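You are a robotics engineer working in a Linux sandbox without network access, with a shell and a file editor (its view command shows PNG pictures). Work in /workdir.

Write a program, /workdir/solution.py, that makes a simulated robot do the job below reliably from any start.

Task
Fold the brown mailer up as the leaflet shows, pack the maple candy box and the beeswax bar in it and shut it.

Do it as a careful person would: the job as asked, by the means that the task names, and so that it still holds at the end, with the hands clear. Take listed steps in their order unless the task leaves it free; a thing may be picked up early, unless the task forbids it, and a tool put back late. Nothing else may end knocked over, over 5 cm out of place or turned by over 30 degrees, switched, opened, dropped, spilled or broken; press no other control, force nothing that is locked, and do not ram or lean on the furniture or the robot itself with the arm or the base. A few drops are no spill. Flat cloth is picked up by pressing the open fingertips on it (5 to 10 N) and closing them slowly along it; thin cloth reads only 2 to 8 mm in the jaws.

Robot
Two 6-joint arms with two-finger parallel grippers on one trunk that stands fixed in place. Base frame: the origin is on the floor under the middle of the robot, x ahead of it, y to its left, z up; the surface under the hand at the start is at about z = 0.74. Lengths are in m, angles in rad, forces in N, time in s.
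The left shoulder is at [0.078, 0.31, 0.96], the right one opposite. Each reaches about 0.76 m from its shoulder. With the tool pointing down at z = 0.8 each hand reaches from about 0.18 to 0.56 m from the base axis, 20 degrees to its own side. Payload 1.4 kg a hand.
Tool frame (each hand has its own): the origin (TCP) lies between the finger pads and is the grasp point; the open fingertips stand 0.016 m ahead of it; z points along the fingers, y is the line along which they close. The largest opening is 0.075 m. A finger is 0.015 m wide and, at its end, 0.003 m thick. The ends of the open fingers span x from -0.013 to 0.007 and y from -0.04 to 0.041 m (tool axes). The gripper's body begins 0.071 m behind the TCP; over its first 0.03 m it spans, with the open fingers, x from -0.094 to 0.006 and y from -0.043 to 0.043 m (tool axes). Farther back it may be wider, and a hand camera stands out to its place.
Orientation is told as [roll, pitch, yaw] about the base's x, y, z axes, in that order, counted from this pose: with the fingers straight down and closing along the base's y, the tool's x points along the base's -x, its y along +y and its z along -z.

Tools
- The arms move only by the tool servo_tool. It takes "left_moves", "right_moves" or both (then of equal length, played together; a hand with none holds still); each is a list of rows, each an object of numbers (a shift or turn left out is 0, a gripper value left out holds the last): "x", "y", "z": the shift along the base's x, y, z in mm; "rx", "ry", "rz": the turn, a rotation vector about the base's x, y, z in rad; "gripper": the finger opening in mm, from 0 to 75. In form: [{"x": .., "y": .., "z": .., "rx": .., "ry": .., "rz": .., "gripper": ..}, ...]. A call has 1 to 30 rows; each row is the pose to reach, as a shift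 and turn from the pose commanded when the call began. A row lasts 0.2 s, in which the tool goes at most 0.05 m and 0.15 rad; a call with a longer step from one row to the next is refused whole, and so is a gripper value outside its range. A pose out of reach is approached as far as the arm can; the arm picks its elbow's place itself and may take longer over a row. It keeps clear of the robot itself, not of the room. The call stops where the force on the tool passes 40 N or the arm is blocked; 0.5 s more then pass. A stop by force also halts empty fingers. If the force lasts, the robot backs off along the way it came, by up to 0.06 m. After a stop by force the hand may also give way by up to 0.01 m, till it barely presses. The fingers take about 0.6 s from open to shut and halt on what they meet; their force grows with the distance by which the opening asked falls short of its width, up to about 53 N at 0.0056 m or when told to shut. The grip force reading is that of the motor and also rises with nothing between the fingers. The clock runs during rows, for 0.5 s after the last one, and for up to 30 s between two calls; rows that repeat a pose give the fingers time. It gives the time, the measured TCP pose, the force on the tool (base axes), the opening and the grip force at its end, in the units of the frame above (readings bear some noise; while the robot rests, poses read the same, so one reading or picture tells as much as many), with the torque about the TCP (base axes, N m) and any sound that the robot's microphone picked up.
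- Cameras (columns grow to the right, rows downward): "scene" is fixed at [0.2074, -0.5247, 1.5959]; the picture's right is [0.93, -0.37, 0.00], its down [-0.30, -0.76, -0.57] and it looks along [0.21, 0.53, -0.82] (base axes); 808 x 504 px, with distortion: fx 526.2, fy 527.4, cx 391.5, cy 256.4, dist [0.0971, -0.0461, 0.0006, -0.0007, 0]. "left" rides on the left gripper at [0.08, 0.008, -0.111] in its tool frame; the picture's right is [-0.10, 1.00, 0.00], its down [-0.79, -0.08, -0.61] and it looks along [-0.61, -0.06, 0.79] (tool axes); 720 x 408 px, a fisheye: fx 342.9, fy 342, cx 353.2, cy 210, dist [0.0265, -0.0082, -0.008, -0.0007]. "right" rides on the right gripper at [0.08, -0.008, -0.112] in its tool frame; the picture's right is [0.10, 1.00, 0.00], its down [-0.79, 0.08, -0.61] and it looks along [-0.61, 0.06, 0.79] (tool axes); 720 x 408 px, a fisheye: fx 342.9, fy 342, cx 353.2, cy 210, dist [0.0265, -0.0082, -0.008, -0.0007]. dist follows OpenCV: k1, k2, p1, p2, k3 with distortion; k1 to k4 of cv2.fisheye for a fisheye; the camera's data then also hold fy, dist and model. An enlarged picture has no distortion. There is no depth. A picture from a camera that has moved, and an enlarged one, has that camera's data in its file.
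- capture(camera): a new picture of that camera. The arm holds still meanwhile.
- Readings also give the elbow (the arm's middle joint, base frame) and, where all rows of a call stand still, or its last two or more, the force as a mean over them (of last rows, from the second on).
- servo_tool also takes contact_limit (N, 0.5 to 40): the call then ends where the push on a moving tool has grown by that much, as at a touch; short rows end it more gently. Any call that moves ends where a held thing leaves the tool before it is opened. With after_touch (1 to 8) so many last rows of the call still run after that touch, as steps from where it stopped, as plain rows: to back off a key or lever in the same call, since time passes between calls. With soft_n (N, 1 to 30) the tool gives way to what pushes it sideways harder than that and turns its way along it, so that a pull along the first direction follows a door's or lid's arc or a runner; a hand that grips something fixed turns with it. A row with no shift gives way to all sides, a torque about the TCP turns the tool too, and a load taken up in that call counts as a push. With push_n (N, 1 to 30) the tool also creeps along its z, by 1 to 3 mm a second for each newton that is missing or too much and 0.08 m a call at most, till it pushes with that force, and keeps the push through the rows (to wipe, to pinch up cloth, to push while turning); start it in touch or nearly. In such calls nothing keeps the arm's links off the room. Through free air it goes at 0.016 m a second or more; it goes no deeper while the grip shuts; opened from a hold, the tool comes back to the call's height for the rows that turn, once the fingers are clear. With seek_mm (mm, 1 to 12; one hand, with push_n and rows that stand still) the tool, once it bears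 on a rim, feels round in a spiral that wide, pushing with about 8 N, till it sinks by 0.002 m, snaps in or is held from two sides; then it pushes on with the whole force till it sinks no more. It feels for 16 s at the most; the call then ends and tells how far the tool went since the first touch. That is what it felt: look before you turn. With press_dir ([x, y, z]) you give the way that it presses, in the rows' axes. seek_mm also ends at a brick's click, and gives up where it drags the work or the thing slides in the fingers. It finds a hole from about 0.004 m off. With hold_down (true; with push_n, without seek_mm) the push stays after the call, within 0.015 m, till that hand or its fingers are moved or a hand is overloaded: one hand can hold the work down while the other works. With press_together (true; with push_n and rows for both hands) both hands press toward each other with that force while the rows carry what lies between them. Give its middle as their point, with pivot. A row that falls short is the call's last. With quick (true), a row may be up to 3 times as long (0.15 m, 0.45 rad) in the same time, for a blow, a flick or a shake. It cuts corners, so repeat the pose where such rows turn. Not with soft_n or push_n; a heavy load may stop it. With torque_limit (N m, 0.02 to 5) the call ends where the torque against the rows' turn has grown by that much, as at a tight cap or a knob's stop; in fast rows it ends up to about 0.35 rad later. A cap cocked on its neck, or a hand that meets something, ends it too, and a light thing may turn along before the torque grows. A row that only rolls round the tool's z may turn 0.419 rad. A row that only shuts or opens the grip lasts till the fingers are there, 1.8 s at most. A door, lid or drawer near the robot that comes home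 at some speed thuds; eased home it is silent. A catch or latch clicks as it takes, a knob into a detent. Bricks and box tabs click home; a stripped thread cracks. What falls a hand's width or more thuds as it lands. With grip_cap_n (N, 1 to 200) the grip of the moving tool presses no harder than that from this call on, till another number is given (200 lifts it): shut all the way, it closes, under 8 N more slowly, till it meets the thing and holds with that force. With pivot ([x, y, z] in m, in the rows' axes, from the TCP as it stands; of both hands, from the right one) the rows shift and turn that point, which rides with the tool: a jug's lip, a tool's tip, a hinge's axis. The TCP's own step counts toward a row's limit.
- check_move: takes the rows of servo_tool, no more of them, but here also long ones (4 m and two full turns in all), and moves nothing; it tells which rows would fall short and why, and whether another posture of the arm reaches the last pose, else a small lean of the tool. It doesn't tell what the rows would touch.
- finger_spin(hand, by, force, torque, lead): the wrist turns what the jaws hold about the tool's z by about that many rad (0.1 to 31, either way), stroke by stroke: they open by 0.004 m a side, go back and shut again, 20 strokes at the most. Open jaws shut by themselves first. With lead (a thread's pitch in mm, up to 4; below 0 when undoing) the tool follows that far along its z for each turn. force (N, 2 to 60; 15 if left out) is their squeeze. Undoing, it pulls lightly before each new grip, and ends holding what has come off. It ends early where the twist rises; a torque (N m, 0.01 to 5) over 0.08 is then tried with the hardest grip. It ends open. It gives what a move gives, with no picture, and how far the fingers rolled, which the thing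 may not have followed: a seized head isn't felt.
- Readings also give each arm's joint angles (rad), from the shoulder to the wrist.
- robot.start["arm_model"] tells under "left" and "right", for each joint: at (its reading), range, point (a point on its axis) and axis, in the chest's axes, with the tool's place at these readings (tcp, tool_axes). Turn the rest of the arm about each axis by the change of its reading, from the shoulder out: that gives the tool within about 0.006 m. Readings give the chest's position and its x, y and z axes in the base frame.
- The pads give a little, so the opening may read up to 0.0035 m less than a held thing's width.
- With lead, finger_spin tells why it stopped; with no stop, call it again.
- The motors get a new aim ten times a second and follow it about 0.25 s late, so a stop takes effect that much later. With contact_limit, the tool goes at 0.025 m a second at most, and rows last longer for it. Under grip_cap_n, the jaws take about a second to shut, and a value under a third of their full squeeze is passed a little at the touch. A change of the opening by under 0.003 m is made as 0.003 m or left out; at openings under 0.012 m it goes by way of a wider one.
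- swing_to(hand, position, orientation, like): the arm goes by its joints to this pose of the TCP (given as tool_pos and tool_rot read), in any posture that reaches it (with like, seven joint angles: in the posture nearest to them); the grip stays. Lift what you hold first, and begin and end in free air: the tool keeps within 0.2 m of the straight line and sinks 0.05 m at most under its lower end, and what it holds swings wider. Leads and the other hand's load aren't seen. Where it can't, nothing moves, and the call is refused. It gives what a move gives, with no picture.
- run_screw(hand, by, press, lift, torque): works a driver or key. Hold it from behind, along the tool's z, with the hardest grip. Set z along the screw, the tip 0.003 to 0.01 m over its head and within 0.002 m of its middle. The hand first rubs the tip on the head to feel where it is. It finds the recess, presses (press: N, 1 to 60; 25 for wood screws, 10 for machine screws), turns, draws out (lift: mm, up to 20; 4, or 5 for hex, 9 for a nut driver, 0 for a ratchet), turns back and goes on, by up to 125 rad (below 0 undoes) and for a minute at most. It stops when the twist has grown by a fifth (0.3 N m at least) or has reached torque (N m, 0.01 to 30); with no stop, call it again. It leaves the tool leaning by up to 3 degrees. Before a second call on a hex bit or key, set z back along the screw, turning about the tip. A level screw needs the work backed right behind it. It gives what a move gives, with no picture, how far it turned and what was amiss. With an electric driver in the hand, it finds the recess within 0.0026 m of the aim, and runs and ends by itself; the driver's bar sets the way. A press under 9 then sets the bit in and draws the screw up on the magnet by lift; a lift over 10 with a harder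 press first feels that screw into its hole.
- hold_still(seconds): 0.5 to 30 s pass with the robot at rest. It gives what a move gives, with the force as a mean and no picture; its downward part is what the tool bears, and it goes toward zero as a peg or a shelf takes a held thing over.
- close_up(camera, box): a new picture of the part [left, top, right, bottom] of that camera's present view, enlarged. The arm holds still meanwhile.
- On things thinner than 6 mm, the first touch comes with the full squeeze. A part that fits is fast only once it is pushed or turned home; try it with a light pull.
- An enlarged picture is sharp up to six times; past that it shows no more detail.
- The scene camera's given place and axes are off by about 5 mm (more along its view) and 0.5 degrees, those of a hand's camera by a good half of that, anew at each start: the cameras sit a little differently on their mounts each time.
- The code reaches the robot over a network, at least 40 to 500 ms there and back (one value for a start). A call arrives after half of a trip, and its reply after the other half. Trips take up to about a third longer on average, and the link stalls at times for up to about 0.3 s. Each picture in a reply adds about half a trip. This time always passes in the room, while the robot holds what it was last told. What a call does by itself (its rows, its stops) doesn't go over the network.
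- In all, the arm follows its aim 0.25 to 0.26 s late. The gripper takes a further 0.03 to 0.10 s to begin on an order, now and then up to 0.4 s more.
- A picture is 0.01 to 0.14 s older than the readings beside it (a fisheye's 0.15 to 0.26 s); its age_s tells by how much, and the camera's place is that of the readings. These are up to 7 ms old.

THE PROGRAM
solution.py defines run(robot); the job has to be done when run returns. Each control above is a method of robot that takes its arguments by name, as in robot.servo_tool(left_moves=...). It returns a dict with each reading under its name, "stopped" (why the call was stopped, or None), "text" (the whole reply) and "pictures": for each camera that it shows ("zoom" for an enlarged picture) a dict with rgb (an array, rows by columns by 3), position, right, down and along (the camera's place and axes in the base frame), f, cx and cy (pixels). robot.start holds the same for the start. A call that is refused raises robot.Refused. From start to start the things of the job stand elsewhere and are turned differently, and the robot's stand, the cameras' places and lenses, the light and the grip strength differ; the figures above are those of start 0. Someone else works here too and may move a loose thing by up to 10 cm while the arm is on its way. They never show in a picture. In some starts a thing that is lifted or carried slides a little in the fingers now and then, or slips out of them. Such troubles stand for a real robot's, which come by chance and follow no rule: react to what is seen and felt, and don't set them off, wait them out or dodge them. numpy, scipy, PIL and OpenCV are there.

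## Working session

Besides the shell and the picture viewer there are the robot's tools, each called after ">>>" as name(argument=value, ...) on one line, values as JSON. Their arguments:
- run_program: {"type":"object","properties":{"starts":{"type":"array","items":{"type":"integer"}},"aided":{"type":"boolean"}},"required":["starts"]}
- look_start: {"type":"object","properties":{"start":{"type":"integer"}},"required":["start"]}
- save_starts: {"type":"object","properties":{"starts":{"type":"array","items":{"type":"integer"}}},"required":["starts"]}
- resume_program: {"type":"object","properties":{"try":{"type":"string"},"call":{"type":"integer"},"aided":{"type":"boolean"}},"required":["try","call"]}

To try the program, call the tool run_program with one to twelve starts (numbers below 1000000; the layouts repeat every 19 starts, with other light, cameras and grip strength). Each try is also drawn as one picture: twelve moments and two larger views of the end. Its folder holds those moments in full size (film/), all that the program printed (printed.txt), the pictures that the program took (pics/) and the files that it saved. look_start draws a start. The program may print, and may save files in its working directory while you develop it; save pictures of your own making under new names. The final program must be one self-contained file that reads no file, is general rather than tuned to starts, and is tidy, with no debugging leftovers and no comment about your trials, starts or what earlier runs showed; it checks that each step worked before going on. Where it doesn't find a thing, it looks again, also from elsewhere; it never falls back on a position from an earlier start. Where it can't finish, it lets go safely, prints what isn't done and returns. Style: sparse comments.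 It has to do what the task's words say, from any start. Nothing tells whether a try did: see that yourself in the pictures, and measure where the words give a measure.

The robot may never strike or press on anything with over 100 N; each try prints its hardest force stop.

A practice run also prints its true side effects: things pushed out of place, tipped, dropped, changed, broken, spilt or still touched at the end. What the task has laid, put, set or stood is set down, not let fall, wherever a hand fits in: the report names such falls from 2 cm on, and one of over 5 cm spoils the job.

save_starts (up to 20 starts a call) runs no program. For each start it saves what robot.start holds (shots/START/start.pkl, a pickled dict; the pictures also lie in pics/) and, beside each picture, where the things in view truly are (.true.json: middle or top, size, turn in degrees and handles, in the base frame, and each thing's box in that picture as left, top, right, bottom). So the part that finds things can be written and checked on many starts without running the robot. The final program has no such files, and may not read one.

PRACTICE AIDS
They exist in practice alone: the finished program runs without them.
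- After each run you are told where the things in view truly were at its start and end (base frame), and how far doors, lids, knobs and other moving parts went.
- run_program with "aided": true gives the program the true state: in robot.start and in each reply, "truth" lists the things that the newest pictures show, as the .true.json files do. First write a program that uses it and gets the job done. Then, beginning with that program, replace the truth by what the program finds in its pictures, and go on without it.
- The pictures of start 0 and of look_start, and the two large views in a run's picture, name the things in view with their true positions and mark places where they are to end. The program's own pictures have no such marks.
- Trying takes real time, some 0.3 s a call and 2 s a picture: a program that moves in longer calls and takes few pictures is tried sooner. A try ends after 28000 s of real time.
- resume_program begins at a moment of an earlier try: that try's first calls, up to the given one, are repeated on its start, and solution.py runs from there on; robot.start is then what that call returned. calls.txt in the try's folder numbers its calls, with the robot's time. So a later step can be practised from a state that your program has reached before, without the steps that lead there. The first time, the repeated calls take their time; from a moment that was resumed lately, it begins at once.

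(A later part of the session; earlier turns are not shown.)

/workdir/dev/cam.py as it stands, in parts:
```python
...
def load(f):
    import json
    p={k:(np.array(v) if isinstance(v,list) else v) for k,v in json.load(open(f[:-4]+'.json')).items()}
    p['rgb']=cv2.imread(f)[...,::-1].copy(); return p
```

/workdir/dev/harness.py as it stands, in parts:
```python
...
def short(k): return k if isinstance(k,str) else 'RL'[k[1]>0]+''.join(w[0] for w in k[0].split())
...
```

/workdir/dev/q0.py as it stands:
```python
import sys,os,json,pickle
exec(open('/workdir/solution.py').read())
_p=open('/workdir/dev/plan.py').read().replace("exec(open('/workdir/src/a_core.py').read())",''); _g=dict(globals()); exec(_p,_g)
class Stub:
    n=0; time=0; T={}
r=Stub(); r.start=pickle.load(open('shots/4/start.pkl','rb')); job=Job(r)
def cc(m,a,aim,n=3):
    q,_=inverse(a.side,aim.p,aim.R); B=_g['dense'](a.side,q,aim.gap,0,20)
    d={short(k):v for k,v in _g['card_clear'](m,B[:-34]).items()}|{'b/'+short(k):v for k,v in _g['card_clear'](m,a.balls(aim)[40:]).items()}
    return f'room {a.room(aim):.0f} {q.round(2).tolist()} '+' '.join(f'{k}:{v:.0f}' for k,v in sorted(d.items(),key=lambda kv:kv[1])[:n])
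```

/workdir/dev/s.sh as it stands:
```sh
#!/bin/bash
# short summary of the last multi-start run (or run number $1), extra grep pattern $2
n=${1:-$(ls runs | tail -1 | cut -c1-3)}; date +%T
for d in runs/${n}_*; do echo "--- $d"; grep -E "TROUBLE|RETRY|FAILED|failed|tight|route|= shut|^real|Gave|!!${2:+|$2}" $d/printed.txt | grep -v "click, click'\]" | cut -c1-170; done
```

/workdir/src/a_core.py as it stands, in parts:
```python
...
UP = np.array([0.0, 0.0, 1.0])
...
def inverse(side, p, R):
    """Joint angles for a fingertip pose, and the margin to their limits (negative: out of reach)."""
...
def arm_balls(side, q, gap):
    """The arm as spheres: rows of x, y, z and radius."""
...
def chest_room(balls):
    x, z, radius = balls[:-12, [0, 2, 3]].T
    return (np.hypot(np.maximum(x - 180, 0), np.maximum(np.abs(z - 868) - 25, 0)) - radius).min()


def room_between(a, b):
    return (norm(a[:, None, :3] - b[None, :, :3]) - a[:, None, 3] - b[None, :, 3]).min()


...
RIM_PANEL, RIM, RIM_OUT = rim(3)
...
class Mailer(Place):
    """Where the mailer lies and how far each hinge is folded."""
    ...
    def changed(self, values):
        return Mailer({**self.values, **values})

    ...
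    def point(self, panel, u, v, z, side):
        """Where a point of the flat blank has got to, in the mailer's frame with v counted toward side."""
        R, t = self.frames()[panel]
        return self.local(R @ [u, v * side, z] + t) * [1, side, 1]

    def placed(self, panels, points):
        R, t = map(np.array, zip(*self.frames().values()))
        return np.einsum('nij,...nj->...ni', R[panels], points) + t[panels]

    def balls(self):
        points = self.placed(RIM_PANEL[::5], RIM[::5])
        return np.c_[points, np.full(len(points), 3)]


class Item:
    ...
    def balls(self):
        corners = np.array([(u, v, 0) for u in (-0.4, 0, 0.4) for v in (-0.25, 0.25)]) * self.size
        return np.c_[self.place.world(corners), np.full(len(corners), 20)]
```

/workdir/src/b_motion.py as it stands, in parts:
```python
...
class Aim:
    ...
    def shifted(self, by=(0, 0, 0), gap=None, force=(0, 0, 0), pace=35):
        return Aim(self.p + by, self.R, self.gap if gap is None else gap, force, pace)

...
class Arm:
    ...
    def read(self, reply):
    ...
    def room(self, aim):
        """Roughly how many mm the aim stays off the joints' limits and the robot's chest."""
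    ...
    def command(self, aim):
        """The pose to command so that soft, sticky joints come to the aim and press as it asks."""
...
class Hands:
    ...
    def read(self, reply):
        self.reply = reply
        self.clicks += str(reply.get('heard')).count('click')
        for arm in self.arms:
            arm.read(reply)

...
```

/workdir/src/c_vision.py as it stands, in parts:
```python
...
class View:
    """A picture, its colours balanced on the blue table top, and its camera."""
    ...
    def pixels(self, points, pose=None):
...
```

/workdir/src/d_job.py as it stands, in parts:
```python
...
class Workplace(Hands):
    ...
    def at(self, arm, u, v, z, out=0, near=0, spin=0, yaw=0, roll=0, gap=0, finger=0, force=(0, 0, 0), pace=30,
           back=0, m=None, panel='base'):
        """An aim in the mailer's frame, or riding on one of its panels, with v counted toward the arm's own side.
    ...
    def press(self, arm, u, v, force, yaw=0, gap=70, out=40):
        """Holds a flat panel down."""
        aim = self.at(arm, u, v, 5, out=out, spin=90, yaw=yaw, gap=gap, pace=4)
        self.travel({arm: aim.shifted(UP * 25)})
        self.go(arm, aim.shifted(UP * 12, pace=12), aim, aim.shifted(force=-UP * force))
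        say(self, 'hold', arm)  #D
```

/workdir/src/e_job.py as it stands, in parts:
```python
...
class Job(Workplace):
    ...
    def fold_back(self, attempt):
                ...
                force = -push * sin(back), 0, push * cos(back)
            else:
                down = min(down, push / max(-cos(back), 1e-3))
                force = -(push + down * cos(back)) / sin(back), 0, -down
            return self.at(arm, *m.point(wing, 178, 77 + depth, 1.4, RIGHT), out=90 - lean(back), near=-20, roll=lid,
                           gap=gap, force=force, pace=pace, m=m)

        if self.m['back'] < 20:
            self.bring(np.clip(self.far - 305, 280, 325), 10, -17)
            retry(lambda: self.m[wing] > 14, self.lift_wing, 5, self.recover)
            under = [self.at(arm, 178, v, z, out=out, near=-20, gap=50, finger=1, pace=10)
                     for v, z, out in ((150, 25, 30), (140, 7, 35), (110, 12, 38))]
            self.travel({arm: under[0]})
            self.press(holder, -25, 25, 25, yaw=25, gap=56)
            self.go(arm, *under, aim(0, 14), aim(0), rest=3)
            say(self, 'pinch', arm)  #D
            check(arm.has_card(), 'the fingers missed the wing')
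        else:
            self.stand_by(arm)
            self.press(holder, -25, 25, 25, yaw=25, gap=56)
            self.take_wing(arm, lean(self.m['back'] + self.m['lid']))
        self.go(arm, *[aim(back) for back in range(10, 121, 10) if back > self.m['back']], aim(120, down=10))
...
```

>>> run_program(starts=[5,7,10,11,13,16], aided=true)

```text
start 5: the program ran to its end; ended at 824 s after 360 calls; force stops 0; side effects: none; picture: runs/087_start5/film.png
truly, at the start (base frame, m): brown mailer middle [0.343, 0.1, 0.741], turned -97.0 degrees; maple candy box middle [0.53, 0.317, 0.749], turned 69.0 degrees; brown mailer inside top [0.347, 0.1, 0.743], turned -97.0 degrees; beeswax bar middle [0.499, -0.14, 0.748], turned 108.0 degrees; end wall middle [0.365, -0.73, 0.798], turned -90.0 degrees; comb frame middle [0.365, -0.77, 0.792], turned -90.0 degrees; brown mailer left inner wall middle [0.368, 0.288, 0.741], turned to 0.0 degrees (shut 90.0, open 0.0); entrance wall middle [0.365, -0.81, 0.798], turned -90.0 degrees; brown mailer left front ear middle [0.274, 0.219, 0.741], turned to -0.0 degrees (shut 90.0, open 0.0); brown mailer left wall top middle [0.364, 0.254, 0.741], turned to 0.0 degrees (shut 90.0, open 0.0); notched hive wall middle [0.475, -0.83, 0.798], turned -90.0 degrees; comb frame middle [0.365, -0.85, 0.792], turned -90.0 degrees; brown mailer left outer wall middle [0.359, 0.219, 0.741], turned to -0.0 degrees (shut 90.0, open 0.0); brown mailer right inner wall middle [0.319, -0.087, 0.741], turned to 0.0 degrees (shut 90.0, open 0.0); hive parts stand middle [0.415, -0.83, 0.755], turned -90.0 degrees; notched hive wall middle [0.52, -0.83, 0.798], turned -90.0 degrees
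truly, at the end (base frame, m): brown mailer left wall top middle [0.387, 0.091, 0.805], turned to 90.0 degrees (shut 90.0, open 0.0); brown mailer right wall top middle [0.378, -0.079, 0.804], turned to 93.7 degrees (shut 90.0, open 0.0); brown mailer left outer wall middle [0.387, 0.094, 0.773], turned to 89.6 degrees (shut 90.0, open 0.0); brown mailer left inner wall middle [0.387, 0.087, 0.774], turned to 89.3 degrees (shut 90.0, open 0.0); brown mailer right outer wall middle [0.377, -0.083, 0.773], turned to 89.6 degrees (shut 90.0, open 0.0); brown mailer right inner wall middle [0.378, -0.075, 0.773], turned to 85.7 degrees (shut 90.0, open 0.0); brown mailer lid middle [0.383, 0.006, 0.802], turned to 91.5 degrees (shut 90.0, open 0.0); brown mailer front wall middle [0.328, 0.009, 0.773], turned to 89.3 degrees (shut 90.0, open 0.0); leaflet middle [0.744, 0.016, 0.873], turned -92.0 degrees
truly, parts that move: brown mailer left inner wall turns from 90 (shut) to 0 (open) degrees: 0 at the start, 0 to 109.3 on the way, 89.3 at the end; brown mailer left front ear turns from 90 (shut) to 0 (open) degrees: -0 at the start, -5.4 to 156.7 on the way, 89.5 at the end; brown mailer left wall top turns from 90 (shut) to 0 (open) degrees: 0 at the start, 0 to 91.6 on the way, 90 at the end; brown mailer left outer wall turns from 90 (shut) to 0 (open) degrees: -0 at the start, -1.5 to 90.5 on the way, 89.6 at the end; brown mailer right inner wall turns from 90 (shut) to 0 (open) degrees: 0 at the start, 0 to 107 on the way, 85.7 at the end; brown mailer left back ear turns from 90 (shut) to 0 (open) degrees: 0 at the start, -26.9 to 154.9 on the way, 89.5 at the end; brown mailer front wall turns from 90 (shut) to 0 (open) degrees: 0 at the start, 0 to 137.5 on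 the way, 89.3 at the end; brown mailer left lid wing turns from 90 (shut) to 0 (open) degrees: 0 at the start, -12.1 to 148.3 on the way, 89.1 at the end

start 7: the program ran to its end; ended at 971 s after 361 calls; force stops 0; side effects: none; picture: runs/087_start7/film.png
truly, at the start (base frame, m): brown mailer middle [0.423, 0.083, 0.741], turned -106.0 degrees; maple candy box middle [0.553, 0.333, 0.749], turned -62.0 degrees; brown mailer inside top [0.427, 0.082, 0.743], turned -106.0 degrees; beeswax bar middle [0.546, -0.216, 0.748], turned 145.0 degrees; end wall middle [0.465, -0.73, 0.798], turned -90.0 degrees; brown mailer left inner wall middle [0.476, 0.264, 0.741], turned to 0.0 degrees (shut 90.0, open 0.0); brown mailer right inner wall middle [0.371, -0.099, 0.741], turned to 0.0 degrees (shut 90.0, open 0.0); brown mailer left front ear middle [0.373, 0.211, 0.741], turned to -0.0 degrees (shut 90.0, open 0.0); comb frame middle [0.465, -0.77, 0.792], turned -90.0 degrees; brown mailer left wall top middle [0.467, 0.232, 0.741], turned to 0.0 degrees (shut 90.0, open 0.0); brown mailer right wall top middle [0.38, -0.066, 0.741], turned to 0.0 degrees (shut 90.0, open 0.0); brown mailer left outer wall middle [0.457, 0.198, 0.741], turned to -0.0 degrees (shut 90.0, open 0.0)
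truly, at the end (base frame, m): brown mailer left wall top middle [0.409, 0.084, 0.805], turned to 89.7 degrees (shut 90.0, open 0.0); brown mailer right wall top middle [0.405, -0.087, 0.805], turned to 80.5 degrees (shut 90.0, open 0.0); brown mailer left outer wall middle [0.409, 0.087, 0.773], turned to 89.6 degrees (shut 90.0, open 0.0); brown mailer right outer wall middle [0.405, -0.09, 0.773], turned to 89.6 degrees (shut 90.0, open 0.0); brown mailer left inner wall middle [0.409, 0.08, 0.774], turned to 89.6 degrees (shut 90.0, open 0.0); brown mailer right inner wall middle [0.405, -0.083, 0.775], turned to 98.7 degrees (shut 90.0, open 0.0); brown mailer lid middle [0.407, -0.002, 0.802], turned to 91.5 degrees (shut 90.0, open 0.0); brown mailer front wall middle [0.353, 0.0, 0.773], turned to 89.3 degrees (shut 90.0, open 0.0); leaflet middle [0.839, 0.122, 0.873], turned -84.0 degrees
truly, parts that move: brown mailer left inner wall turns from 90 (shut) to 0 (open) degrees: 0 at the start, 0 to 109.7 on the way, 89.6 at the end; brown mailer right inner wall turns from 90 (shut) to 0 (open) degrees: 0 at the start, 0 to 106 on the way, 98.7 at the end; brown mailer left front ear turns from 90 (shut) to 0 (open) degrees: -0 at the start, -16.3 to 157.7 on the way, 89.5 at the end; brown mailer left wall top turns from 90 (shut) to 0 (open) degrees: 0 at the start, -0.1 to 97.7 on the way, 89.7 at the end; brown mailer right wall top turns from 90 (shut) to 0 (open) degrees: 0 at the start, 0 to 98.9 on the way, 80.5 at the end; brown mailer left outer wall turns from 90 (shut) to 0 (open) degrees: -0 at the start, -1.5 to 90.4 on the way, 89.6 at the end; brown mailer front wall turns from 90 (shut) to 0 (open) degrees: 0 at the start, 0 to 142.3 on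 the way, 89.3 at the end; brown mailer left back ear turns from 90 (shut) to 0 (open) degrees: 0 at the start, -35.3 to 154.3 on the way, 89.5 at the end

start 10: the program ran to its end; ended at 886 s after 377 calls; force stops 0; side effects: none; picture: runs/087_start10/film.png
truly, at the start (base frame, m): brown mailer middle [0.346, 0.096, 0.741], turned -62.0 degrees; maple candy box middle [0.588, 0.351, 0.749], turned -8.0 degrees; brown mailer inside top [0.349, 0.098, 0.743], turned -62.0 degrees; beeswax bar middle [0.533, -0.132, 0.748], turned -61.0 degrees; brown mailer left back ear middle [0.369, 0.232, 0.741], turned to 0.0 degrees (shut 90.0, open 0.0); brown mailer left wall top middle [0.273, 0.233, 0.741], turned to 0.0 degrees (shut 90.0, open 0.0); brown mailer left inner wall middle [0.257, 0.263, 0.741], turned to 0.0 degrees (shut 90.0, open 0.0); brown mailer left outer wall middle [0.289, 0.202, 0.741], turned to -0.0 degrees (shut 90.0, open 0.0); brown mailer left lid wing middle [0.448, 0.264, 0.741], turned to 0.0 degrees (shut 90.0, open 0.0); brown mailer back wall middle [0.421, 0.136, 0.741], turned to -0.0 degrees (shut 90.0, open 0.0); brown mailer left front ear middle [0.22, 0.152, 0.741], turned to -0.0 degrees (shut 90.0, open 0.0); brown mailer lid middle [0.495, 0.176, 0.741], turned to -0.0 degrees (shut 90.0, open 0.0); end wall middle [0.415, -0.68, 0.798], turned -90.0 degrees; brown mailer tuck flap middle [0.566, 0.213, 0.741], turned to -0.0 degrees (shut 90.0, open 0.0); brown mailer front wall middle [0.27, 0.056, 0.741], turned to 0.0 degrees (shut 90.0, open 0.0); comb frame middle [0.415, -0.72, 0.792], turned -90.0 degrees
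truly, at the end (base frame, m): brown mailer left wall top middle [0.392, 0.083, 0.804], turned to 93.8 degrees (shut 90.0, open 0.0); brown mailer right wall top middle [0.39, -0.087, 0.804], turned to 93.7 degrees (shut 90.0, open 0.0); brown mailer left outer wall middle [0.392, 0.087, 0.773], turned to 89.6 degrees (shut 90.0, open 0.0); brown mailer right outer wall middle [0.39, -0.09, 0.773], turned to 89.6 degrees (shut 90.0, open 0.0); brown mailer left lid wing middle [0.393, 0.076, 0.779], turned to 89.0 degrees (shut 90.0, open 0.0); brown mailer left inner wall middle [0.392, 0.08, 0.773], turned to 85.5 degrees (shut 90.0, open 0.0); brown mailer right inner wall middle [0.39, -0.083, 0.773], turned to 85.6 degrees (shut 90.0, open 0.0); brown mailer lid middle [0.392, -0.002, 0.802], turned to 91.5 degrees (shut 90.0, open 0.0); brown mailer tuck flap middle [0.34, -0.001, 0.772], turned to 88.1 degrees (shut 90.0, open 0.0); brown mailer front wall middle [0.337, -0.001, 0.773], turned to 89.3 degrees (shut 90.0, open 0.0); brown mailer back wall middle [0.445, -0.002, 0.773], turned to 91.0 degrees (shut 90.0, open 0.0); leaflet middle [0.776, 0.037, 0.873], turned -101.0 degrees
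truly, parts that move: brown mailer left back ear turns from 90 (shut) to 0 (open) degrees: 0 at the start, -27.1 to 155.6 on the way, 89.5 at the end; brown mailer left wall top turns from 90 (shut) to 0 (open) degrees: 0 at the start, -0.3 to 94.9 on the way, 93.8 at the end; brown mailer left inner wall turns from 90 (shut) to 0 (open) degrees: 0 at the start, 0 to 110.1 on the way, 85.5 at the end; brown mailer left outer wall turns from 90 (shut) to 0 (open) degrees: -0 at the start, -1.5 to 90.6 on the way, 89.6 at the end; brown mailer left lid wing turns from 90 (shut) to 0 (open) degrees: 0 at the start, -6.3 to 148 on the way, 89 at the end; brown mailer back wall turns from 90 (shut) to 0 (open) degrees: -0 at the start, -0 to 107.3 on the way, 91 at the end; brown mailer left front ear turns from 90 (shut) to 0 (open) degrees: -0 at the start, -3.8 to 165.9 on the way, 89.5 at the end; brown mailer lid turns from 90 (shut) to 0 (open) degrees: -0 at the start, -58 to 91.5 on the way, 91.5 at the end

start 11: the program ran to its end; ended at 166 s after 90 calls; force stops 0; side effects: gift box is still touched; gift box front is still touched; picture: runs/087_start11/film.png
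truly, at the start (base frame, m): brown mailer middle [0.279, 0.023, 0.741], turned -101.0 degrees; maple candy box middle [0.473, 0.249, 0.749], turned -58.0 degrees; brown mailer inside top [0.283, 0.022, 0.743], turned -101.0 degrees; beeswax bar middle [0.47, -0.228, 0.748], turned 70.0 degrees; brown mailer left inner wall middle [0.317, 0.208, 0.741], turned to 0.0 degrees (shut 90.0, open 0.0); brown mailer left wall top middle [0.31, 0.175, 0.741], turned to 0.0 degrees (shut 90.0, open 0.0); brown mailer left back ear middle [0.383, 0.113, 0.741], turned to 0.0 degrees (shut 90.0, open 0.0); brown mailer left outer wall middle [0.303, 0.14, 0.741], turned to -0.0 degrees (shut 90.0, open 0.0); brown mailer left lid wing middle [0.465, 0.088, 0.741], turned to 0.0 degrees (shut 90.0, open 0.0); brown mailer left front ear middle [0.218, 0.146, 0.741], turned to -0.0 degrees (shut 90.0, open 0.0); brown mailer back wall middle [0.363, 0.006, 0.741], turned to -0.0 degrees (shut 90.0, open 0.0); brown mailer lid middle [0.446, -0.011, 0.741], turned to -0.0 degrees (shut 90.0, open 0.0); end wall middle [0.315, -0.78, 0.798], turned -90.0 degrees; brown mailer front wall middle [0.196, 0.04, 0.741], turned to 0.0 degrees (shut 90.0, open 0.0); brown mailer tuck flap middle [0.524, -0.026, 0.741], turned to -0.0 degrees (shut 90.0, open 0.0); comb frame middle [0.315, -0.82, 0.792], turned -90.0 degrees
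truly, at the end (base frame, m): brown mailer middle [0.288, 0.007, 0.741], turned -108.0 degrees; maple candy box middle [0.456, 0.414, 0.749], turned 1.0 degrees; brown mailer inside top [0.292, 0.006, 0.743], turned -108.0 degrees; beeswax bar middle [0.459, -0.409, 0.748], turned 0.0 degrees; brown mailer right lid wing middle [0.419, -0.138, 0.754], turned to 31.4 degrees (shut 90.0, open 0.0); brown mailer front wall middle [0.208, 0.034, 0.741], turned to 0.0 degrees (shut 90.0, open 0.0); brown mailer left outer wall middle [0.326, 0.121, 0.742], turned to 0.0 degrees (shut 90.0, open 0.0); brown mailer left front ear middle [0.243, 0.137, 0.742], turned to 0.0 degrees (shut 90.0, open 0.0); brown mailer right back ear middle [0.334, -0.122, 0.742], turned to 0.0 degrees (shut 90.0, open 0.0); brown mailer back wall middle [0.37, -0.019, 0.741], turned to -0.0 degrees (shut 90.0, open 0.0); brown mailer left wall top middle [0.337, 0.154, 0.742], turned to 0.2 degrees (shut 90.0, open 0.0); brown mailer left back ear middle [0.402, 0.084, 0.742], turned to 0.0 degrees (shut 90.0, open 0.0); brown mailer lid middle [0.449, -0.046, 0.742], turned to 0.0 degrees (shut 90.0, open 0.0); brown mailer right front ear middle [0.174, -0.07, 0.742], turned to 0.0 degrees (shut 90.0, open 0.0); brown mailer left inner wall middle [0.348, 0.187, 0.742], turned to -0.0 degrees (shut 90.0, open 0.0); brown mailer tuck flap middle [0.525, -0.071, 0.742], turned to 0.0 degrees (shut 90.0, open 0.0)
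truly, parts that move: brown mailer left inner wall turns from 90 (shut) to 0 (open) degrees: 0 at the start, 0 to 0 on the way, -0 at the end; brown mailer left wall top turns from 90 (shut) to 0 (open) degrees: 0 at the start, 0 to 0.2 on the way, 0.2 at the end; brown mailer left back ear turns from 90 (shut) to 0 (open) degrees: 0 at the start, 0 to 0 on the way, 0 at the end; brown mailer left outer wall turns from 90 (shut) to 0 (open) degrees: -0 at the start, -0 to -0 on the way, 0 at the end; brown mailer left lid wing turns from 90 (shut) to 0 (open) degrees: 0 at the start, 0 to 0.1 on the way, 0.1 at the end; brown mailer left front ear turns from 90 (shut) to 0 (open) degrees: -0 at the start, -0 to -0 on the way, 0 at the end; brown mailer back wall turns from 90 (shut) to 0 (open) degrees: -0 at the start, -0 to -0 on the way, -0 at the end; brown mailer lid turns from 90 (shut) to 0 (open) degrees: -0 at the start, -0 to -0 on the way, 0 at the end

start 13: the program ran to its end; ended at 165 s after 91 calls; force stops 0; side effects: gift box is still touched; gift box front is still touched; picture: runs/087_start13/film.png
truly, at the start (base frame, m): brown mailer middle [0.307, 0.001, 0.741], turned -107.0 degrees; maple candy box middle [0.47, 0.418, 0.749], turned -167.0 degrees; brown mailer inside top [0.311, 0.0, 0.743], turned -107.0 degrees; beeswax bar middle [0.315, -0.326, 0.748], turned 56.0 degrees; brown mailer right outer wall middle [0.271, -0.113, 0.741], turned to -0.0 degrees (shut 90.0, open 0.0); brown mailer right back ear middle [0.354, -0.128, 0.741], turned to 0.0 degrees (shut 90.0, open 0.0); brown mailer right wall top middle [0.26, -0.147, 0.741], turned to 0.0 degrees (shut 90.0, open 0.0); brown mailer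 right inner wall middle [0.25, -0.179, 0.741], turned to 0.0 degrees (shut 90.0, open 0.0); brown mailer back wall middle [0.389, -0.025, 0.741], turned to -0.0 degrees (shut 90.0, open 0.0); brown mailer right front ear middle [0.194, -0.077, 0.741], turned to -0.0 degrees (shut 90.0, open 0.0); brown mailer right lid wing middle [0.439, -0.145, 0.741], turned to 0.0 degrees (shut 90.0, open 0.0); brown mailer front wall middle [0.226, 0.027, 0.741], turned to 0.0 degrees (shut 90.0, open 0.0); brown mailer left front ear middle [0.259, 0.13, 0.741], turned to -0.0 degrees (shut 90.0, open 0.0); brown mailer left outer wall middle [0.343, 0.116, 0.741], turned to -0.0 degrees (shut 90.0, open 0.0); brown mailer left wall top middle [0.353, 0.149, 0.741], turned to 0.0 degrees (shut 90.0, open 0.0); brown mailer lid middle [0.468, -0.05, 0.741], turned to -0.0 degrees (shut 90.0, open 0.0)
truly, at the end (base frame, m): brown mailer middle [0.29, 0.019, 0.741], turned -107.0 degrees; maple candy box middle [0.454, 0.415, 0.749], turned -179.0 degrees; brown mailer inside top [0.294, 0.018, 0.743], turned -107.0 degrees; beeswax bar middle [0.463, -0.408, 0.748], turned 0.0 degrees; brown mailer right lid wing middle [0.425, -0.123, 0.752], turned to 27.3 degrees (shut 90.0, open 0.0); brown mailer front wall middle [0.209, 0.043, 0.742], turned to 0.0 degrees (shut 90.0, open 0.0); brown mailer left front ear middle [0.241, 0.147, 0.742], turned to 0.0 degrees (shut 90.0, open 0.0); brown mailer left outer wall middle [0.324, 0.134, 0.742], turned to 0.0 degrees (shut 90.0, open 0.0); brown mailer right back ear middle [0.34, -0.109, 0.742], turned to 0.0 degrees (shut 90.0, open 0.0); brown mailer back wall middle [0.372, -0.006, 0.742], turned to 0.0 degrees (shut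 90.0, open 0.0); brown mailer left wall top middle [0.334, 0.167, 0.742], turned to 0.1 degrees (shut 90.0, open 0.0); brown mailer left back ear middle [0.402, 0.099, 0.742], turned to 0.0 degrees (shut 90.0, open 0.0); brown mailer lid middle [0.453, -0.03, 0.742], turned to -0.0 degrees (shut 90.0, open 0.0); brown mailer right front ear middle [0.179, -0.062, 0.742], turned to 0.0 degrees (shut 90.0, open 0.0); brown mailer left inner wall middle [0.344, 0.2, 0.742], turned to -0.0 degrees (shut 90.0, open 0.0); brown mailer right outer wall middle [0.256, -0.096, 0.742], turned to 0.1 degrees (shut 90.0, open 0.0)
truly, parts that move: brown mailer right outer wall turns from 90 (shut) to 0 (open) degrees: -0 at the start, -0 to 0.1 on the way, 0.1 at the end; brown mailer right back ear turns from 90 (shut) to 0 (open) degrees: 0 at the start, 0 to 0 on the way, 0 at the end; brown mailer right wall top turns from 90 (shut) to 0 (open) degrees: 0 at the start, 0 to 0.2 on the way, 0.2 at the end; brown mailer right inner wall turns from 90 (shut) to 0 (open) degrees: 0 at the start, 0 to 0 on the way, -0 at the end; brown mailer back wall turns from 90 (shut) to 0 (open) degrees: -0 at the start, -0 to -0 on the way, 0 at the end; brown mailer right front ear turns from 90 (shut) to 0 (open) degrees: -0 at the start, -0 to -0 on the way, 0 at the end; brown mailer right lid wing turns from 90 (shut) to 0 (open) degrees: 0 at the start, 0 to 56.4 on the way, 27.3 at the end; brown mailer front wall turns from 90 (shut) to 0 (open) degrees: 0 at the start, 0 to 0 on the way, 0 at the end

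start 16: the program ran to its end; ended at 840 s after 361 calls; force stops 0; side effects: none; picture: runs/087_start16/film.png
truly, at the start (base frame, m): brown mailer middle [0.371, 0.026, 0.741], turned -89.0 degrees; maple candy box middle [0.602, 0.358, 0.749], turned 35.0 degrees; brown mailer inside top [0.375, 0.027, 0.743], turned -89.0 degrees; beeswax bar middle [0.559, -0.158, 0.748], turned 157.0 degrees; brown mailer right inner wall middle [0.375, -0.163, 0.741], turned to 0.0 degrees (shut 90.0, open 0.0); brown mailer right wall top middle [0.374, -0.128, 0.741], turned to 0.0 degrees (shut 90.0, open 0.0); end wall middle [0.415, -0.78, 0.798], turned -90.0 degrees; brown mailer left inner wall middle [0.367, 0.216, 0.741], turned to 0.0 degrees (shut 90.0, open 0.0); brown mailer right front ear middle [0.289, -0.084, 0.741], turned to -0.0 degrees (shut 90.0, open 0.0); brown mailer right outer wall middle [0.374, -0.094, 0.741], turned to -0.0 degrees (shut 90.0, open 0.0); comb frame middle [0.415, -0.82, 0.792], turned -90.0 degrees; brown mailer left wall top middle [0.368, 0.181, 0.741], turned to 0.0 degrees (shut 90.0, open 0.0)
truly, at the end (base frame, m): brown mailer middle [0.393, 0.001, 0.741], turned -91.0 degrees; brown mailer left wall top middle [0.394, 0.086, 0.805], turned to 89.8 degrees (shut 90.0, open 0.0); brown mailer right wall top middle [0.391, -0.085, 0.805], turned to 82.6 degrees (shut 90.0, open 0.0); brown mailer left outer wall middle [0.394, 0.089, 0.773], turned to 89.6 degrees (shut 90.0, open 0.0); brown mailer right outer wall middle [0.391, -0.088, 0.773], turned to 89.6 degrees (shut 90.0, open 0.0); brown mailer left inner wall middle [0.394, 0.082, 0.774], turned to 89.6 degrees (shut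 90.0, open 0.0); brown mailer right inner wall middle [0.391, -0.081, 0.774], turned to 96.7 degrees (shut 90.0, open 0.0); brown mailer lid middle [0.393, 0.001, 0.802], turned to 91.5 degrees (shut 90.0, open 0.0); brown mailer front wall middle [0.338, 0.002, 0.773], turned to 89.4 degrees (shut 90.0, open 0.0); leaflet middle [0.777, -0.068, 0.873], turned -93.0 degrees
truly, parts that move: brown mailer right inner wall turns from 90 (shut) to 0 (open) degrees: 0 at the start, 0 to 106.3 on the way, 96.7 at the end; brown mailer right wall top turns from 90 (shut) to 0 (open) degrees: 0 at the start, 0 to 99 on the way, 82.6 at the end; brown mailer left inner wall turns from 90 (shut) to 0 (open) degrees: 0 at the start, 0 to 109.8 on the way, 89.6 at the end; brown mailer right front ear turns from 90 (shut) to 0 (open) degrees: -0 at the start, -14 to 155.5 on the way, 89.5 at the end; brown mailer right outer wall turns from 90 (shut) to 0 (open) degrees: -0 at the start, -0 to 90.4 on the way, 89.6 at the end; brown mailer left wall top turns from 90 (shut) to 0 (open) degrees: 0 at the start, -0.1 to 93.7 on the way, 89.8 at the end; brown mailer left outer wall turns from 90 (shut) to 0 (open) degrees: -0 at the start, -1.5 to 90.4 on the way, 89.6 at the end; brown mailer left front ear turns from 90 (shut) to 0 (open) degrees: -0 at the start, -14 to 161.2 on the way, 89.5 at the end
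```

```bash
cd /workdir && dev/s.sh 087 "err ([3-9]|[0-9][0-9])"; ls -la runs/087_*/looks.pkl | cut -c24-; for d in runs/087_*; do grep moved $d/printed.txt | cut -c23-38 | tr '\n' ' '; echo; done
```

```text
16:29:01
--- runs/087_start10
377   886s = shut     | 391,-2,0,-1d,t0 
real 2076
--- runs/087_start11
   !! 89 ["left hand out of reach, approached as far as the arm can: row 12 (row 12: the arm would meet the robot's body; short by 0.007 m and 0.017 rad)"]
   TROUBLE an arm was stopped
   !! 90 ["left hand out of reach, approached as far as the arm can: row 1 (row 1: the arm would meet the robot's body; short by 0.01 m and 0.035 rad)"]
FAILED back an arm was stopped
 90   166s failed     | 288,7,0,-18d,t0 Rw=31
real 374
--- runs/087_start13
   !! 89 ["left hand out of reach, approached as far as the arm can: row 12 (row 12: the arm would meet the robot's body; short by 0.006 m and 0.017 rad)"]
   TROUBLE an arm was stopped
   !! 91 ["left hand out of reach, approached as far as the arm can: row 1 (row 1: the arm would meet the robot's body; short by 0.015 m and 0.017 rad)", 'stopped in row 
FAILED back an arm was stopped
 91   165s failed     | 290,19,0,-17d,t0 Rw=27
real 380
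--- runs/087_start16
361   839s = shut     | 393,1,0,-1d,t0 front=89?
real 2031
--- runs/087_start5
360   824s = shut     | 382,6,0,-3d,t0 
real 1997
--- runs/087_start7
361   970s = shut     | 407,-2,0,-1d,t0 
real 2198
t 10686614 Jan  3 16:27 runs/087_start10/looks.pkl
t  1039884 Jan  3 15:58 runs/087_start11/looks.pkl
t   943379 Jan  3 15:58 runs/087_start13/looks.pkl
t 11083718 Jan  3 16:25 runs/087_start16/looks.pkl
t  9740118 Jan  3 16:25 runs/087_start5/looks.pkl
t 10082842 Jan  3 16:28 runs/087_start7/looks.pkl
| 346,-10,1,-13d | 338,6,1,-12d,t | 320,9,1,-16d,t | 364,9,1,-15d,t | 382,-1,1,1d,t0 | 382,-2,0,0d,t0 
| 288,8,1,-18d,t 
| 289,19,1,-16d, 
| 336,2,1,-7d,t0 | 323,11,1,-17d, | 390,0,1,-4d,t0 | 374,-2,0,0d,t0 
| 310,4,1,-17d,t | 322,21,1,-16d, | 389,7,1,-1d,t0 | 376,3,1,1d,t0  
| 314,2,1,-15d,t | 333,14,1,-18d, | 394,-1,1,-3d,t | 385,-1,0,0d,t0 
```

```bash
cd /workdir; grep -v '^ *$' runs/087_start11/printed.txt | tail -9 | cut -c1-260; grep -h ^far runs/08[357]_*/printed.txt | cut -c1-9 | tr '\n' ' '; python3 - <<'E'
import pickle
for s in (11,13):
  M,L=pickle.load(open(f'runs/087_start{s}/log.pkl','rb'))
  for n,name,r in L:
    if n in(88,89): print(n,{k[5:]:r[k] for k in r if k.startswith(('left_tool','left_joint','left_wr'))})
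E
cat > dev/q1.py <<'E'
exec(open('/workdir/dev/q0.py').read())
a=job.left
for x in (280,290,305):
  job.m=Mailer(dict(x=x,y=10,yaw=-17))
  for u,yaw,out in ((-25,25,40),(-25,15,40),(-15,25,40),(-15,15,40),(-25,5,40)):
    aim=job.at(a,u,25,5,out=out,spin=90,yaw=yaw,gap=56); f=aim.shifted(force=-25*UP); a.last_q=inverse(1,aim.p,aim.R)[0]; a.heading=np.zeros(6); c=a.command(f); q=inverse(1,c.p,c.R)[0]
    print(x,u,yaw,out,round(a.room(aim)),round(chest_room(arm_balls(1,q,56))),(c.p-aim.p).round(),q.round(2).tolist())
E
python3 dev/q1.py
```

```text
 76   133s hold       l [176.8  30.5   3.3] e[-1.2  0.5 -1.7] F[-0.2  0.9 25.9] g69 | 288,8,1,-18d,t0 
 77   137s touch      r [180.  129.7  -0.6] e[-1.2 -2.  -0.8] F[ 1.9  4.4 -0.9] g62 | 288,8,1,-18d,t0 
 78   140s lift       r [180.4 100.   48.5] e[-0.7 -1.3 -0.2] F[-2.6  5.1  5.5] g61 | 288,8,1,-18d,t0 Rw=64
   !! 89 ["left hand out of reach, approached as far as the arm can: row 12 (row 12: the arm would meet the robot's body; short by 0.007 m and 0.017 rad)"]
   TROUBLE an arm was stopped
   !! 90 ["left hand out of reach, approached as far as the arm can: row 1 (row 1: the arm would meet the robot's body; short by 0.01 m and 0.035 rad)"]
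FAILED back an arm was stopped
 90   166s failed     | 288,7,0,-18d,t0 Rw=31
real 374
far 652.0 far 636.0 far 608.0 far 720.0 far 636.0 far 720.0 far 648.0 far 760.0 far 596.0 far 652.0 far 592.0 far 600.0 far 688.0 far 652.0 far 752.0 88 {'tool_pos': [0.2681, 0.0403, 0.7878], 'tool_rot': [0.039, -0.733, -1.482], 'wrist_force': [0.7, 0.1, 1.8], 'joint angles': [0.752, 0.267, 0.0, 2.553, -0.293, 1.141, -0.578]}
89 {'tool_pos': [0.258, 0.045, 0.7566], 'tool_rot': [-0.002, -0.7, -1.458], 'wrist_force': [-0.2, 0.9, 27.2], 'joint angles': [0.763, 0.387, 0.0, 2.573, -0.391, 1.145, -0.567]}
88 {'tool_pos': [0.272, 0.057, 0.7816], 'tool_rot': [0.01, -0.719, -1.482], 'wrist_force': [0.3, 0.8, 0.1], 'joint angles': [0.688, 0.279, 0.0, 2.555, -0.25, 1.089, -0.651]}
89 {'tool_pos': [0.2646, 0.064, 0.7524], 'tool_rot': [-0.014, -0.691, -1.463], 'wrist_force': [-0.2, -1.1, 25.0], 'joint angles': [0.689, 0.391, 0.0, 2.581, -0.356, 1.098, -0.649]}
280 -25 25 40 36 4 [-78.  97. -53.] [-0.74, 0.48, 2.65, -0.13, 1.88, 0.55]
280 -25 15 40 37 17 [-67.  89. -51.] [-0.71, 0.5, 2.58, -0.03, 1.96, 0.76]
280 -15 25 40 45 13 [-79.  96. -55.] [-0.73, 0.51, 2.61, -0.1, 1.89, 0.57]
280 -15 15 40 46 26 [-68.  89. -52.] [-0.69, 0.53, 2.54, -0.01, 1.96, 0.78]
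280 -25 5 40 36 26 [-53.  81. -49.] [-0.68, 0.53, 2.48, 0.09, 2.01, 0.98]
290 -25 25 40 46 13 [-79.  95. -54.] [-0.72, 0.5, 2.62, -0.11, 1.89, 0.58]
290 -25 15 40 47 26 [-68.  88. -52.] [-0.68, 0.52, 2.54, -0.01, 1.96, 0.79]
290 -15 25 40 55 22 [-81.  95. -56.] [-0.7, 0.52, 2.58, -0.08, 1.9, 0.59]
290 -15 15 40 56 36 [-69.  87. -54.] [-0.67, 0.55, 2.5, 0.02, 1.97, 0.8]
290 -25 5 40 46 32 [-54.  80. -50.] [-0.66, 0.55, 2.45, 0.12, 2.01, 1.01]
305 -25 25 40 60 27 [-81.  93. -56.] [-0.68, 0.53, 2.56, -0.07, 1.9, 0.61]
305 -25 15 40 62 41 [-69.  86. -54.] [-0.65, 0.55, 2.49, 0.03, 1.97, 0.82]
305 -15 25 40 70 36 [-83.  92. -58.] [-0.67, 0.55, 2.52, -0.05, 1.91, 0.62]
305 -15 15 40 71 48 [-70.  85. -55.] [-0.64, 0.58, 2.44, 0.06, 1.97, 0.83]
305 -25 5 40 61 42 [-55.  78. -52.] [-0.63, 0.59, 2.39, 0.16, 2.02, 1.04]
```

```bash
cd /workdir && cat > dev/q1.py <<'E'
exec(open('/workdir/dev/q0.py').read())
a=job.left; R=job.right; w=('wing',-1)
job.m=Mailer(dict(x=280,y=10,yaw=-17))
for u,v,yaw,out,force in ((-25,25,25,40,25),(-18,25,18,40,25),(-15,25,15,40,25),(-15,25,20,40,22),(-20,40,12,40,25),(-15,45,15,40,25),(-25,45,5,40,25),(-15,45,15,48,25)):
    aim=job.at(a,u,v,5,out=out,spin=90,yaw=yaw,gap=56); f=aim.shifted(force=-force*UP); a.last_q=inverse(1,aim.p,aim.R)[0]; a.heading=np.zeros(6); c=a.command(f); q=inverse(1,c.p,c.R)[0]
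    s=''
    for back,lid in ((90,-7),(108,-16),(120,-30)):
        m=job.m.changed({'back':back,'lid':lid,w:-12}); d=_g['card_clear'](m,a.balls(aim)[8:20].tolist() and a.balls(aim)[a.balls(aim)[:,3]>2.5]); d.pop('base'); k=min(d,key=d.get)
        ra=job.at(R,*m.point(w,178,107,1.4,-1),out=102,near=-20,roll=back+lid,m=m)
        s+=f' {short(k)}:{d[k]:.0f} arms {room_between(a.balls(aim),R.balls(ra)):.0f} |'
    print(u,v,yaw,out,force,round(a.room(aim)),round(chest_room(arm_balls(1,q,56))),s)
E
python3 dev/q1.py; grep -h -A1 "hold       l \[-[23]" runs/087_*/printed.txt | grep -B1 pinch | grep hold | cut -c1-110
```

```text
-25 25 25 40 25 36 4  front:6 arms 134 | front:6 arms 121 | lid:-1 arms 117 |
-18 25 18 40 25 43 19  front:7 arms 128 | tuck:-2 arms 118 | tuck:-8 arms 115 |
-15 25 15 40 25 46 26  front:8 arms 125 | tuck:-9 arms 117 | tuck:-14 arms 114 |
-15 25 20 40 22 46 24  front:8 arms 127 | tuck:-2 arms 117 | lid:-11 arms 114 |
-20 40 12 40 25 46 29  front:6 arms 139 | tuck:4 arms 131 | lid:-6 arms 129 |
-15 45 15 40 25 52 32  front:8 arms 144 | lid:-1 arms 136 | lid:-11 arms 133 |
-25 45 5 40 25 42 27  front:6 arms 142 | front:6 arms 133 | lid:-2 arms 131 |
-15 45 15 48 25 53 31  front:7 arms 159 | lid:3 arms 152 | lid:-8 arms 148 |
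103   205s hold       l [-28.1  27.3   3.4] e[-3.1  2.3 -1.6] F[-2.   2.1 29.6] g55 | 321,9,0,-16d,t0 Rw=28
351   816s hold       l [-25.2  79.3  71.2] e[ 2.8 -2.7  1.2] F[ 0.1 -1.3 17.9] g20 | 381,-5,0,1d,t0 
 94   184s hold       l [-30.2  27.6   2.8] e[-5.2  2.6 -2.2] F[-1.   2.7 29.4] g55 | 323,11,0,-17d,t0 Rw=27
335   772s hold       l [-25.4  83.5  69.7] e[ 2.6  1.5 -0.3] F[ 0.2  4.  20. ] g20 | 377,-2,0,0d,t0 
 94   178s hold       l [-29.3  26.2   2.3] e[-4.3  1.2 -2.7] F[-2.1  1.9 30.8] g56 | 323,20,0,-16d,t0 Rw=27
334   756s hold       l [-28.8  81.4  70.9] e[-0.8 -0.6  0.9] F[-0.8  0.7 19.9] g20 | 374,0,0,-1d,t0 
 94   218s hold       l [-29.6  25.1   0.9] e[-4.6  0.1 -4.1] F[-1.1 -0.7 25.9] g56 | 333,14,0,-18d,t0 Rw=29
335   894s hold       l [-27.9  82.4  70. ] e[ 0.1  0.4 -0. ] F[-1.5 -0.1 19.1] g20 | 390,-4,0,-1d,t0 
```

```bash
cd /workdir && python3 - <<'E'
p='src/e_job.py'; s=open(p).read()
s=s.replace("self.press(holder, -25, 25, 25, yaw=25, gap=56)","self.press(holder, -25, 38, 25, yaw=6, gap=56, out=46)").replace("np.clip(self.far - 305, 280, 325)","np.clip(self.far - 302, 290, 325)")
open(p,'w').write(s)
E
mkdir -p data; cat > dev/vl.py <<'E'
import glob,pickle,sys,time,os,zlib
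for f in sorted(glob.glob('/workdir/src/[abc]*.py')): exec(open(f).read())
np.set_printoptions(precision=1, suppress=True, linewidth=200)
def short(k): return k if isinstance(k,str) else 'RL'[k[1]>0]+''.join(w[0] for w in k[0].split())
def mkview(d):
    v=View(dict(d['lens'],rgb=cv2.imdecode(d['jpg'],1)),(d['p'],d['R'])); v.arms=d['arms']; return v
def load(run,what='looks'):
    d=glob.glob(f'/workdir/runs/{run}')[0]; return pickle.load(open(f'{d}/{what}.pkl','rb'))
def bare(run): return cv2.imread(glob.glob(f'/workdir/runs/{run}')[0]+'/bare.png',0)>0
def draw(m,v,col=(0,255,0),im=None,keep=None):
    im=np.ascontiguousarray(v.lens['rgb'][...,::-1]) if im is None else im
    px=v.pixels(m.placed(RIM_PANEL,RIM))
    for p in px[::2] if keep is None else px[keep]: cv2.circle(im,(int(p[0]+.5),int(p[1]+.5)),0,col,-1)
    return im
def sheet(ims,n=4,w=480):
    ims=[cv2.resize(i,(w,i.shape[0]*w//i.shape[1]),interpolation=cv2.INTER_AREA) for i in ims]; ims=ims+[ims[0]*0]*(-len(ims)%n); cv2.imwrite('/workdir/dev/a.png',np.vstack([np.hstack(ims[i:i+n]) for i in range(0,len(ims),n)]))
E
python3 - <<'E'
exec(open('/workdir/dev/vl.py').read())
L=load('087_start5'); print([(i,l['step']) for i,l in enumerate(L)])
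ims=[]
for st in ('earsL','wingR'):
    l=[l for l in L if l['step']==st][-1]; m=Mailer(l['truth'])
    for d in l['views'][::2]: v=mkview(d); ims.append(draw(m,v)[:330,100:620])
sheet(ims,2,800)
E
```

```text
[(0, 'back'), (1, 'back'), (2, 'back'), (3, 'back'), (4, 'front'), (5, 'front'), (6, 'front'), (7, 'earsR'), (8, 'earsR'), (9, 'earsL'), (10, 'stand'), (11, 'rollL'), (12, 'rollR'), (13, 'packC'), (14, 'packB'), (15, 'wings'), (16, 'wingL'), (17, 'wingR'), (18, 'tuck'), (19, 'shut')]
```

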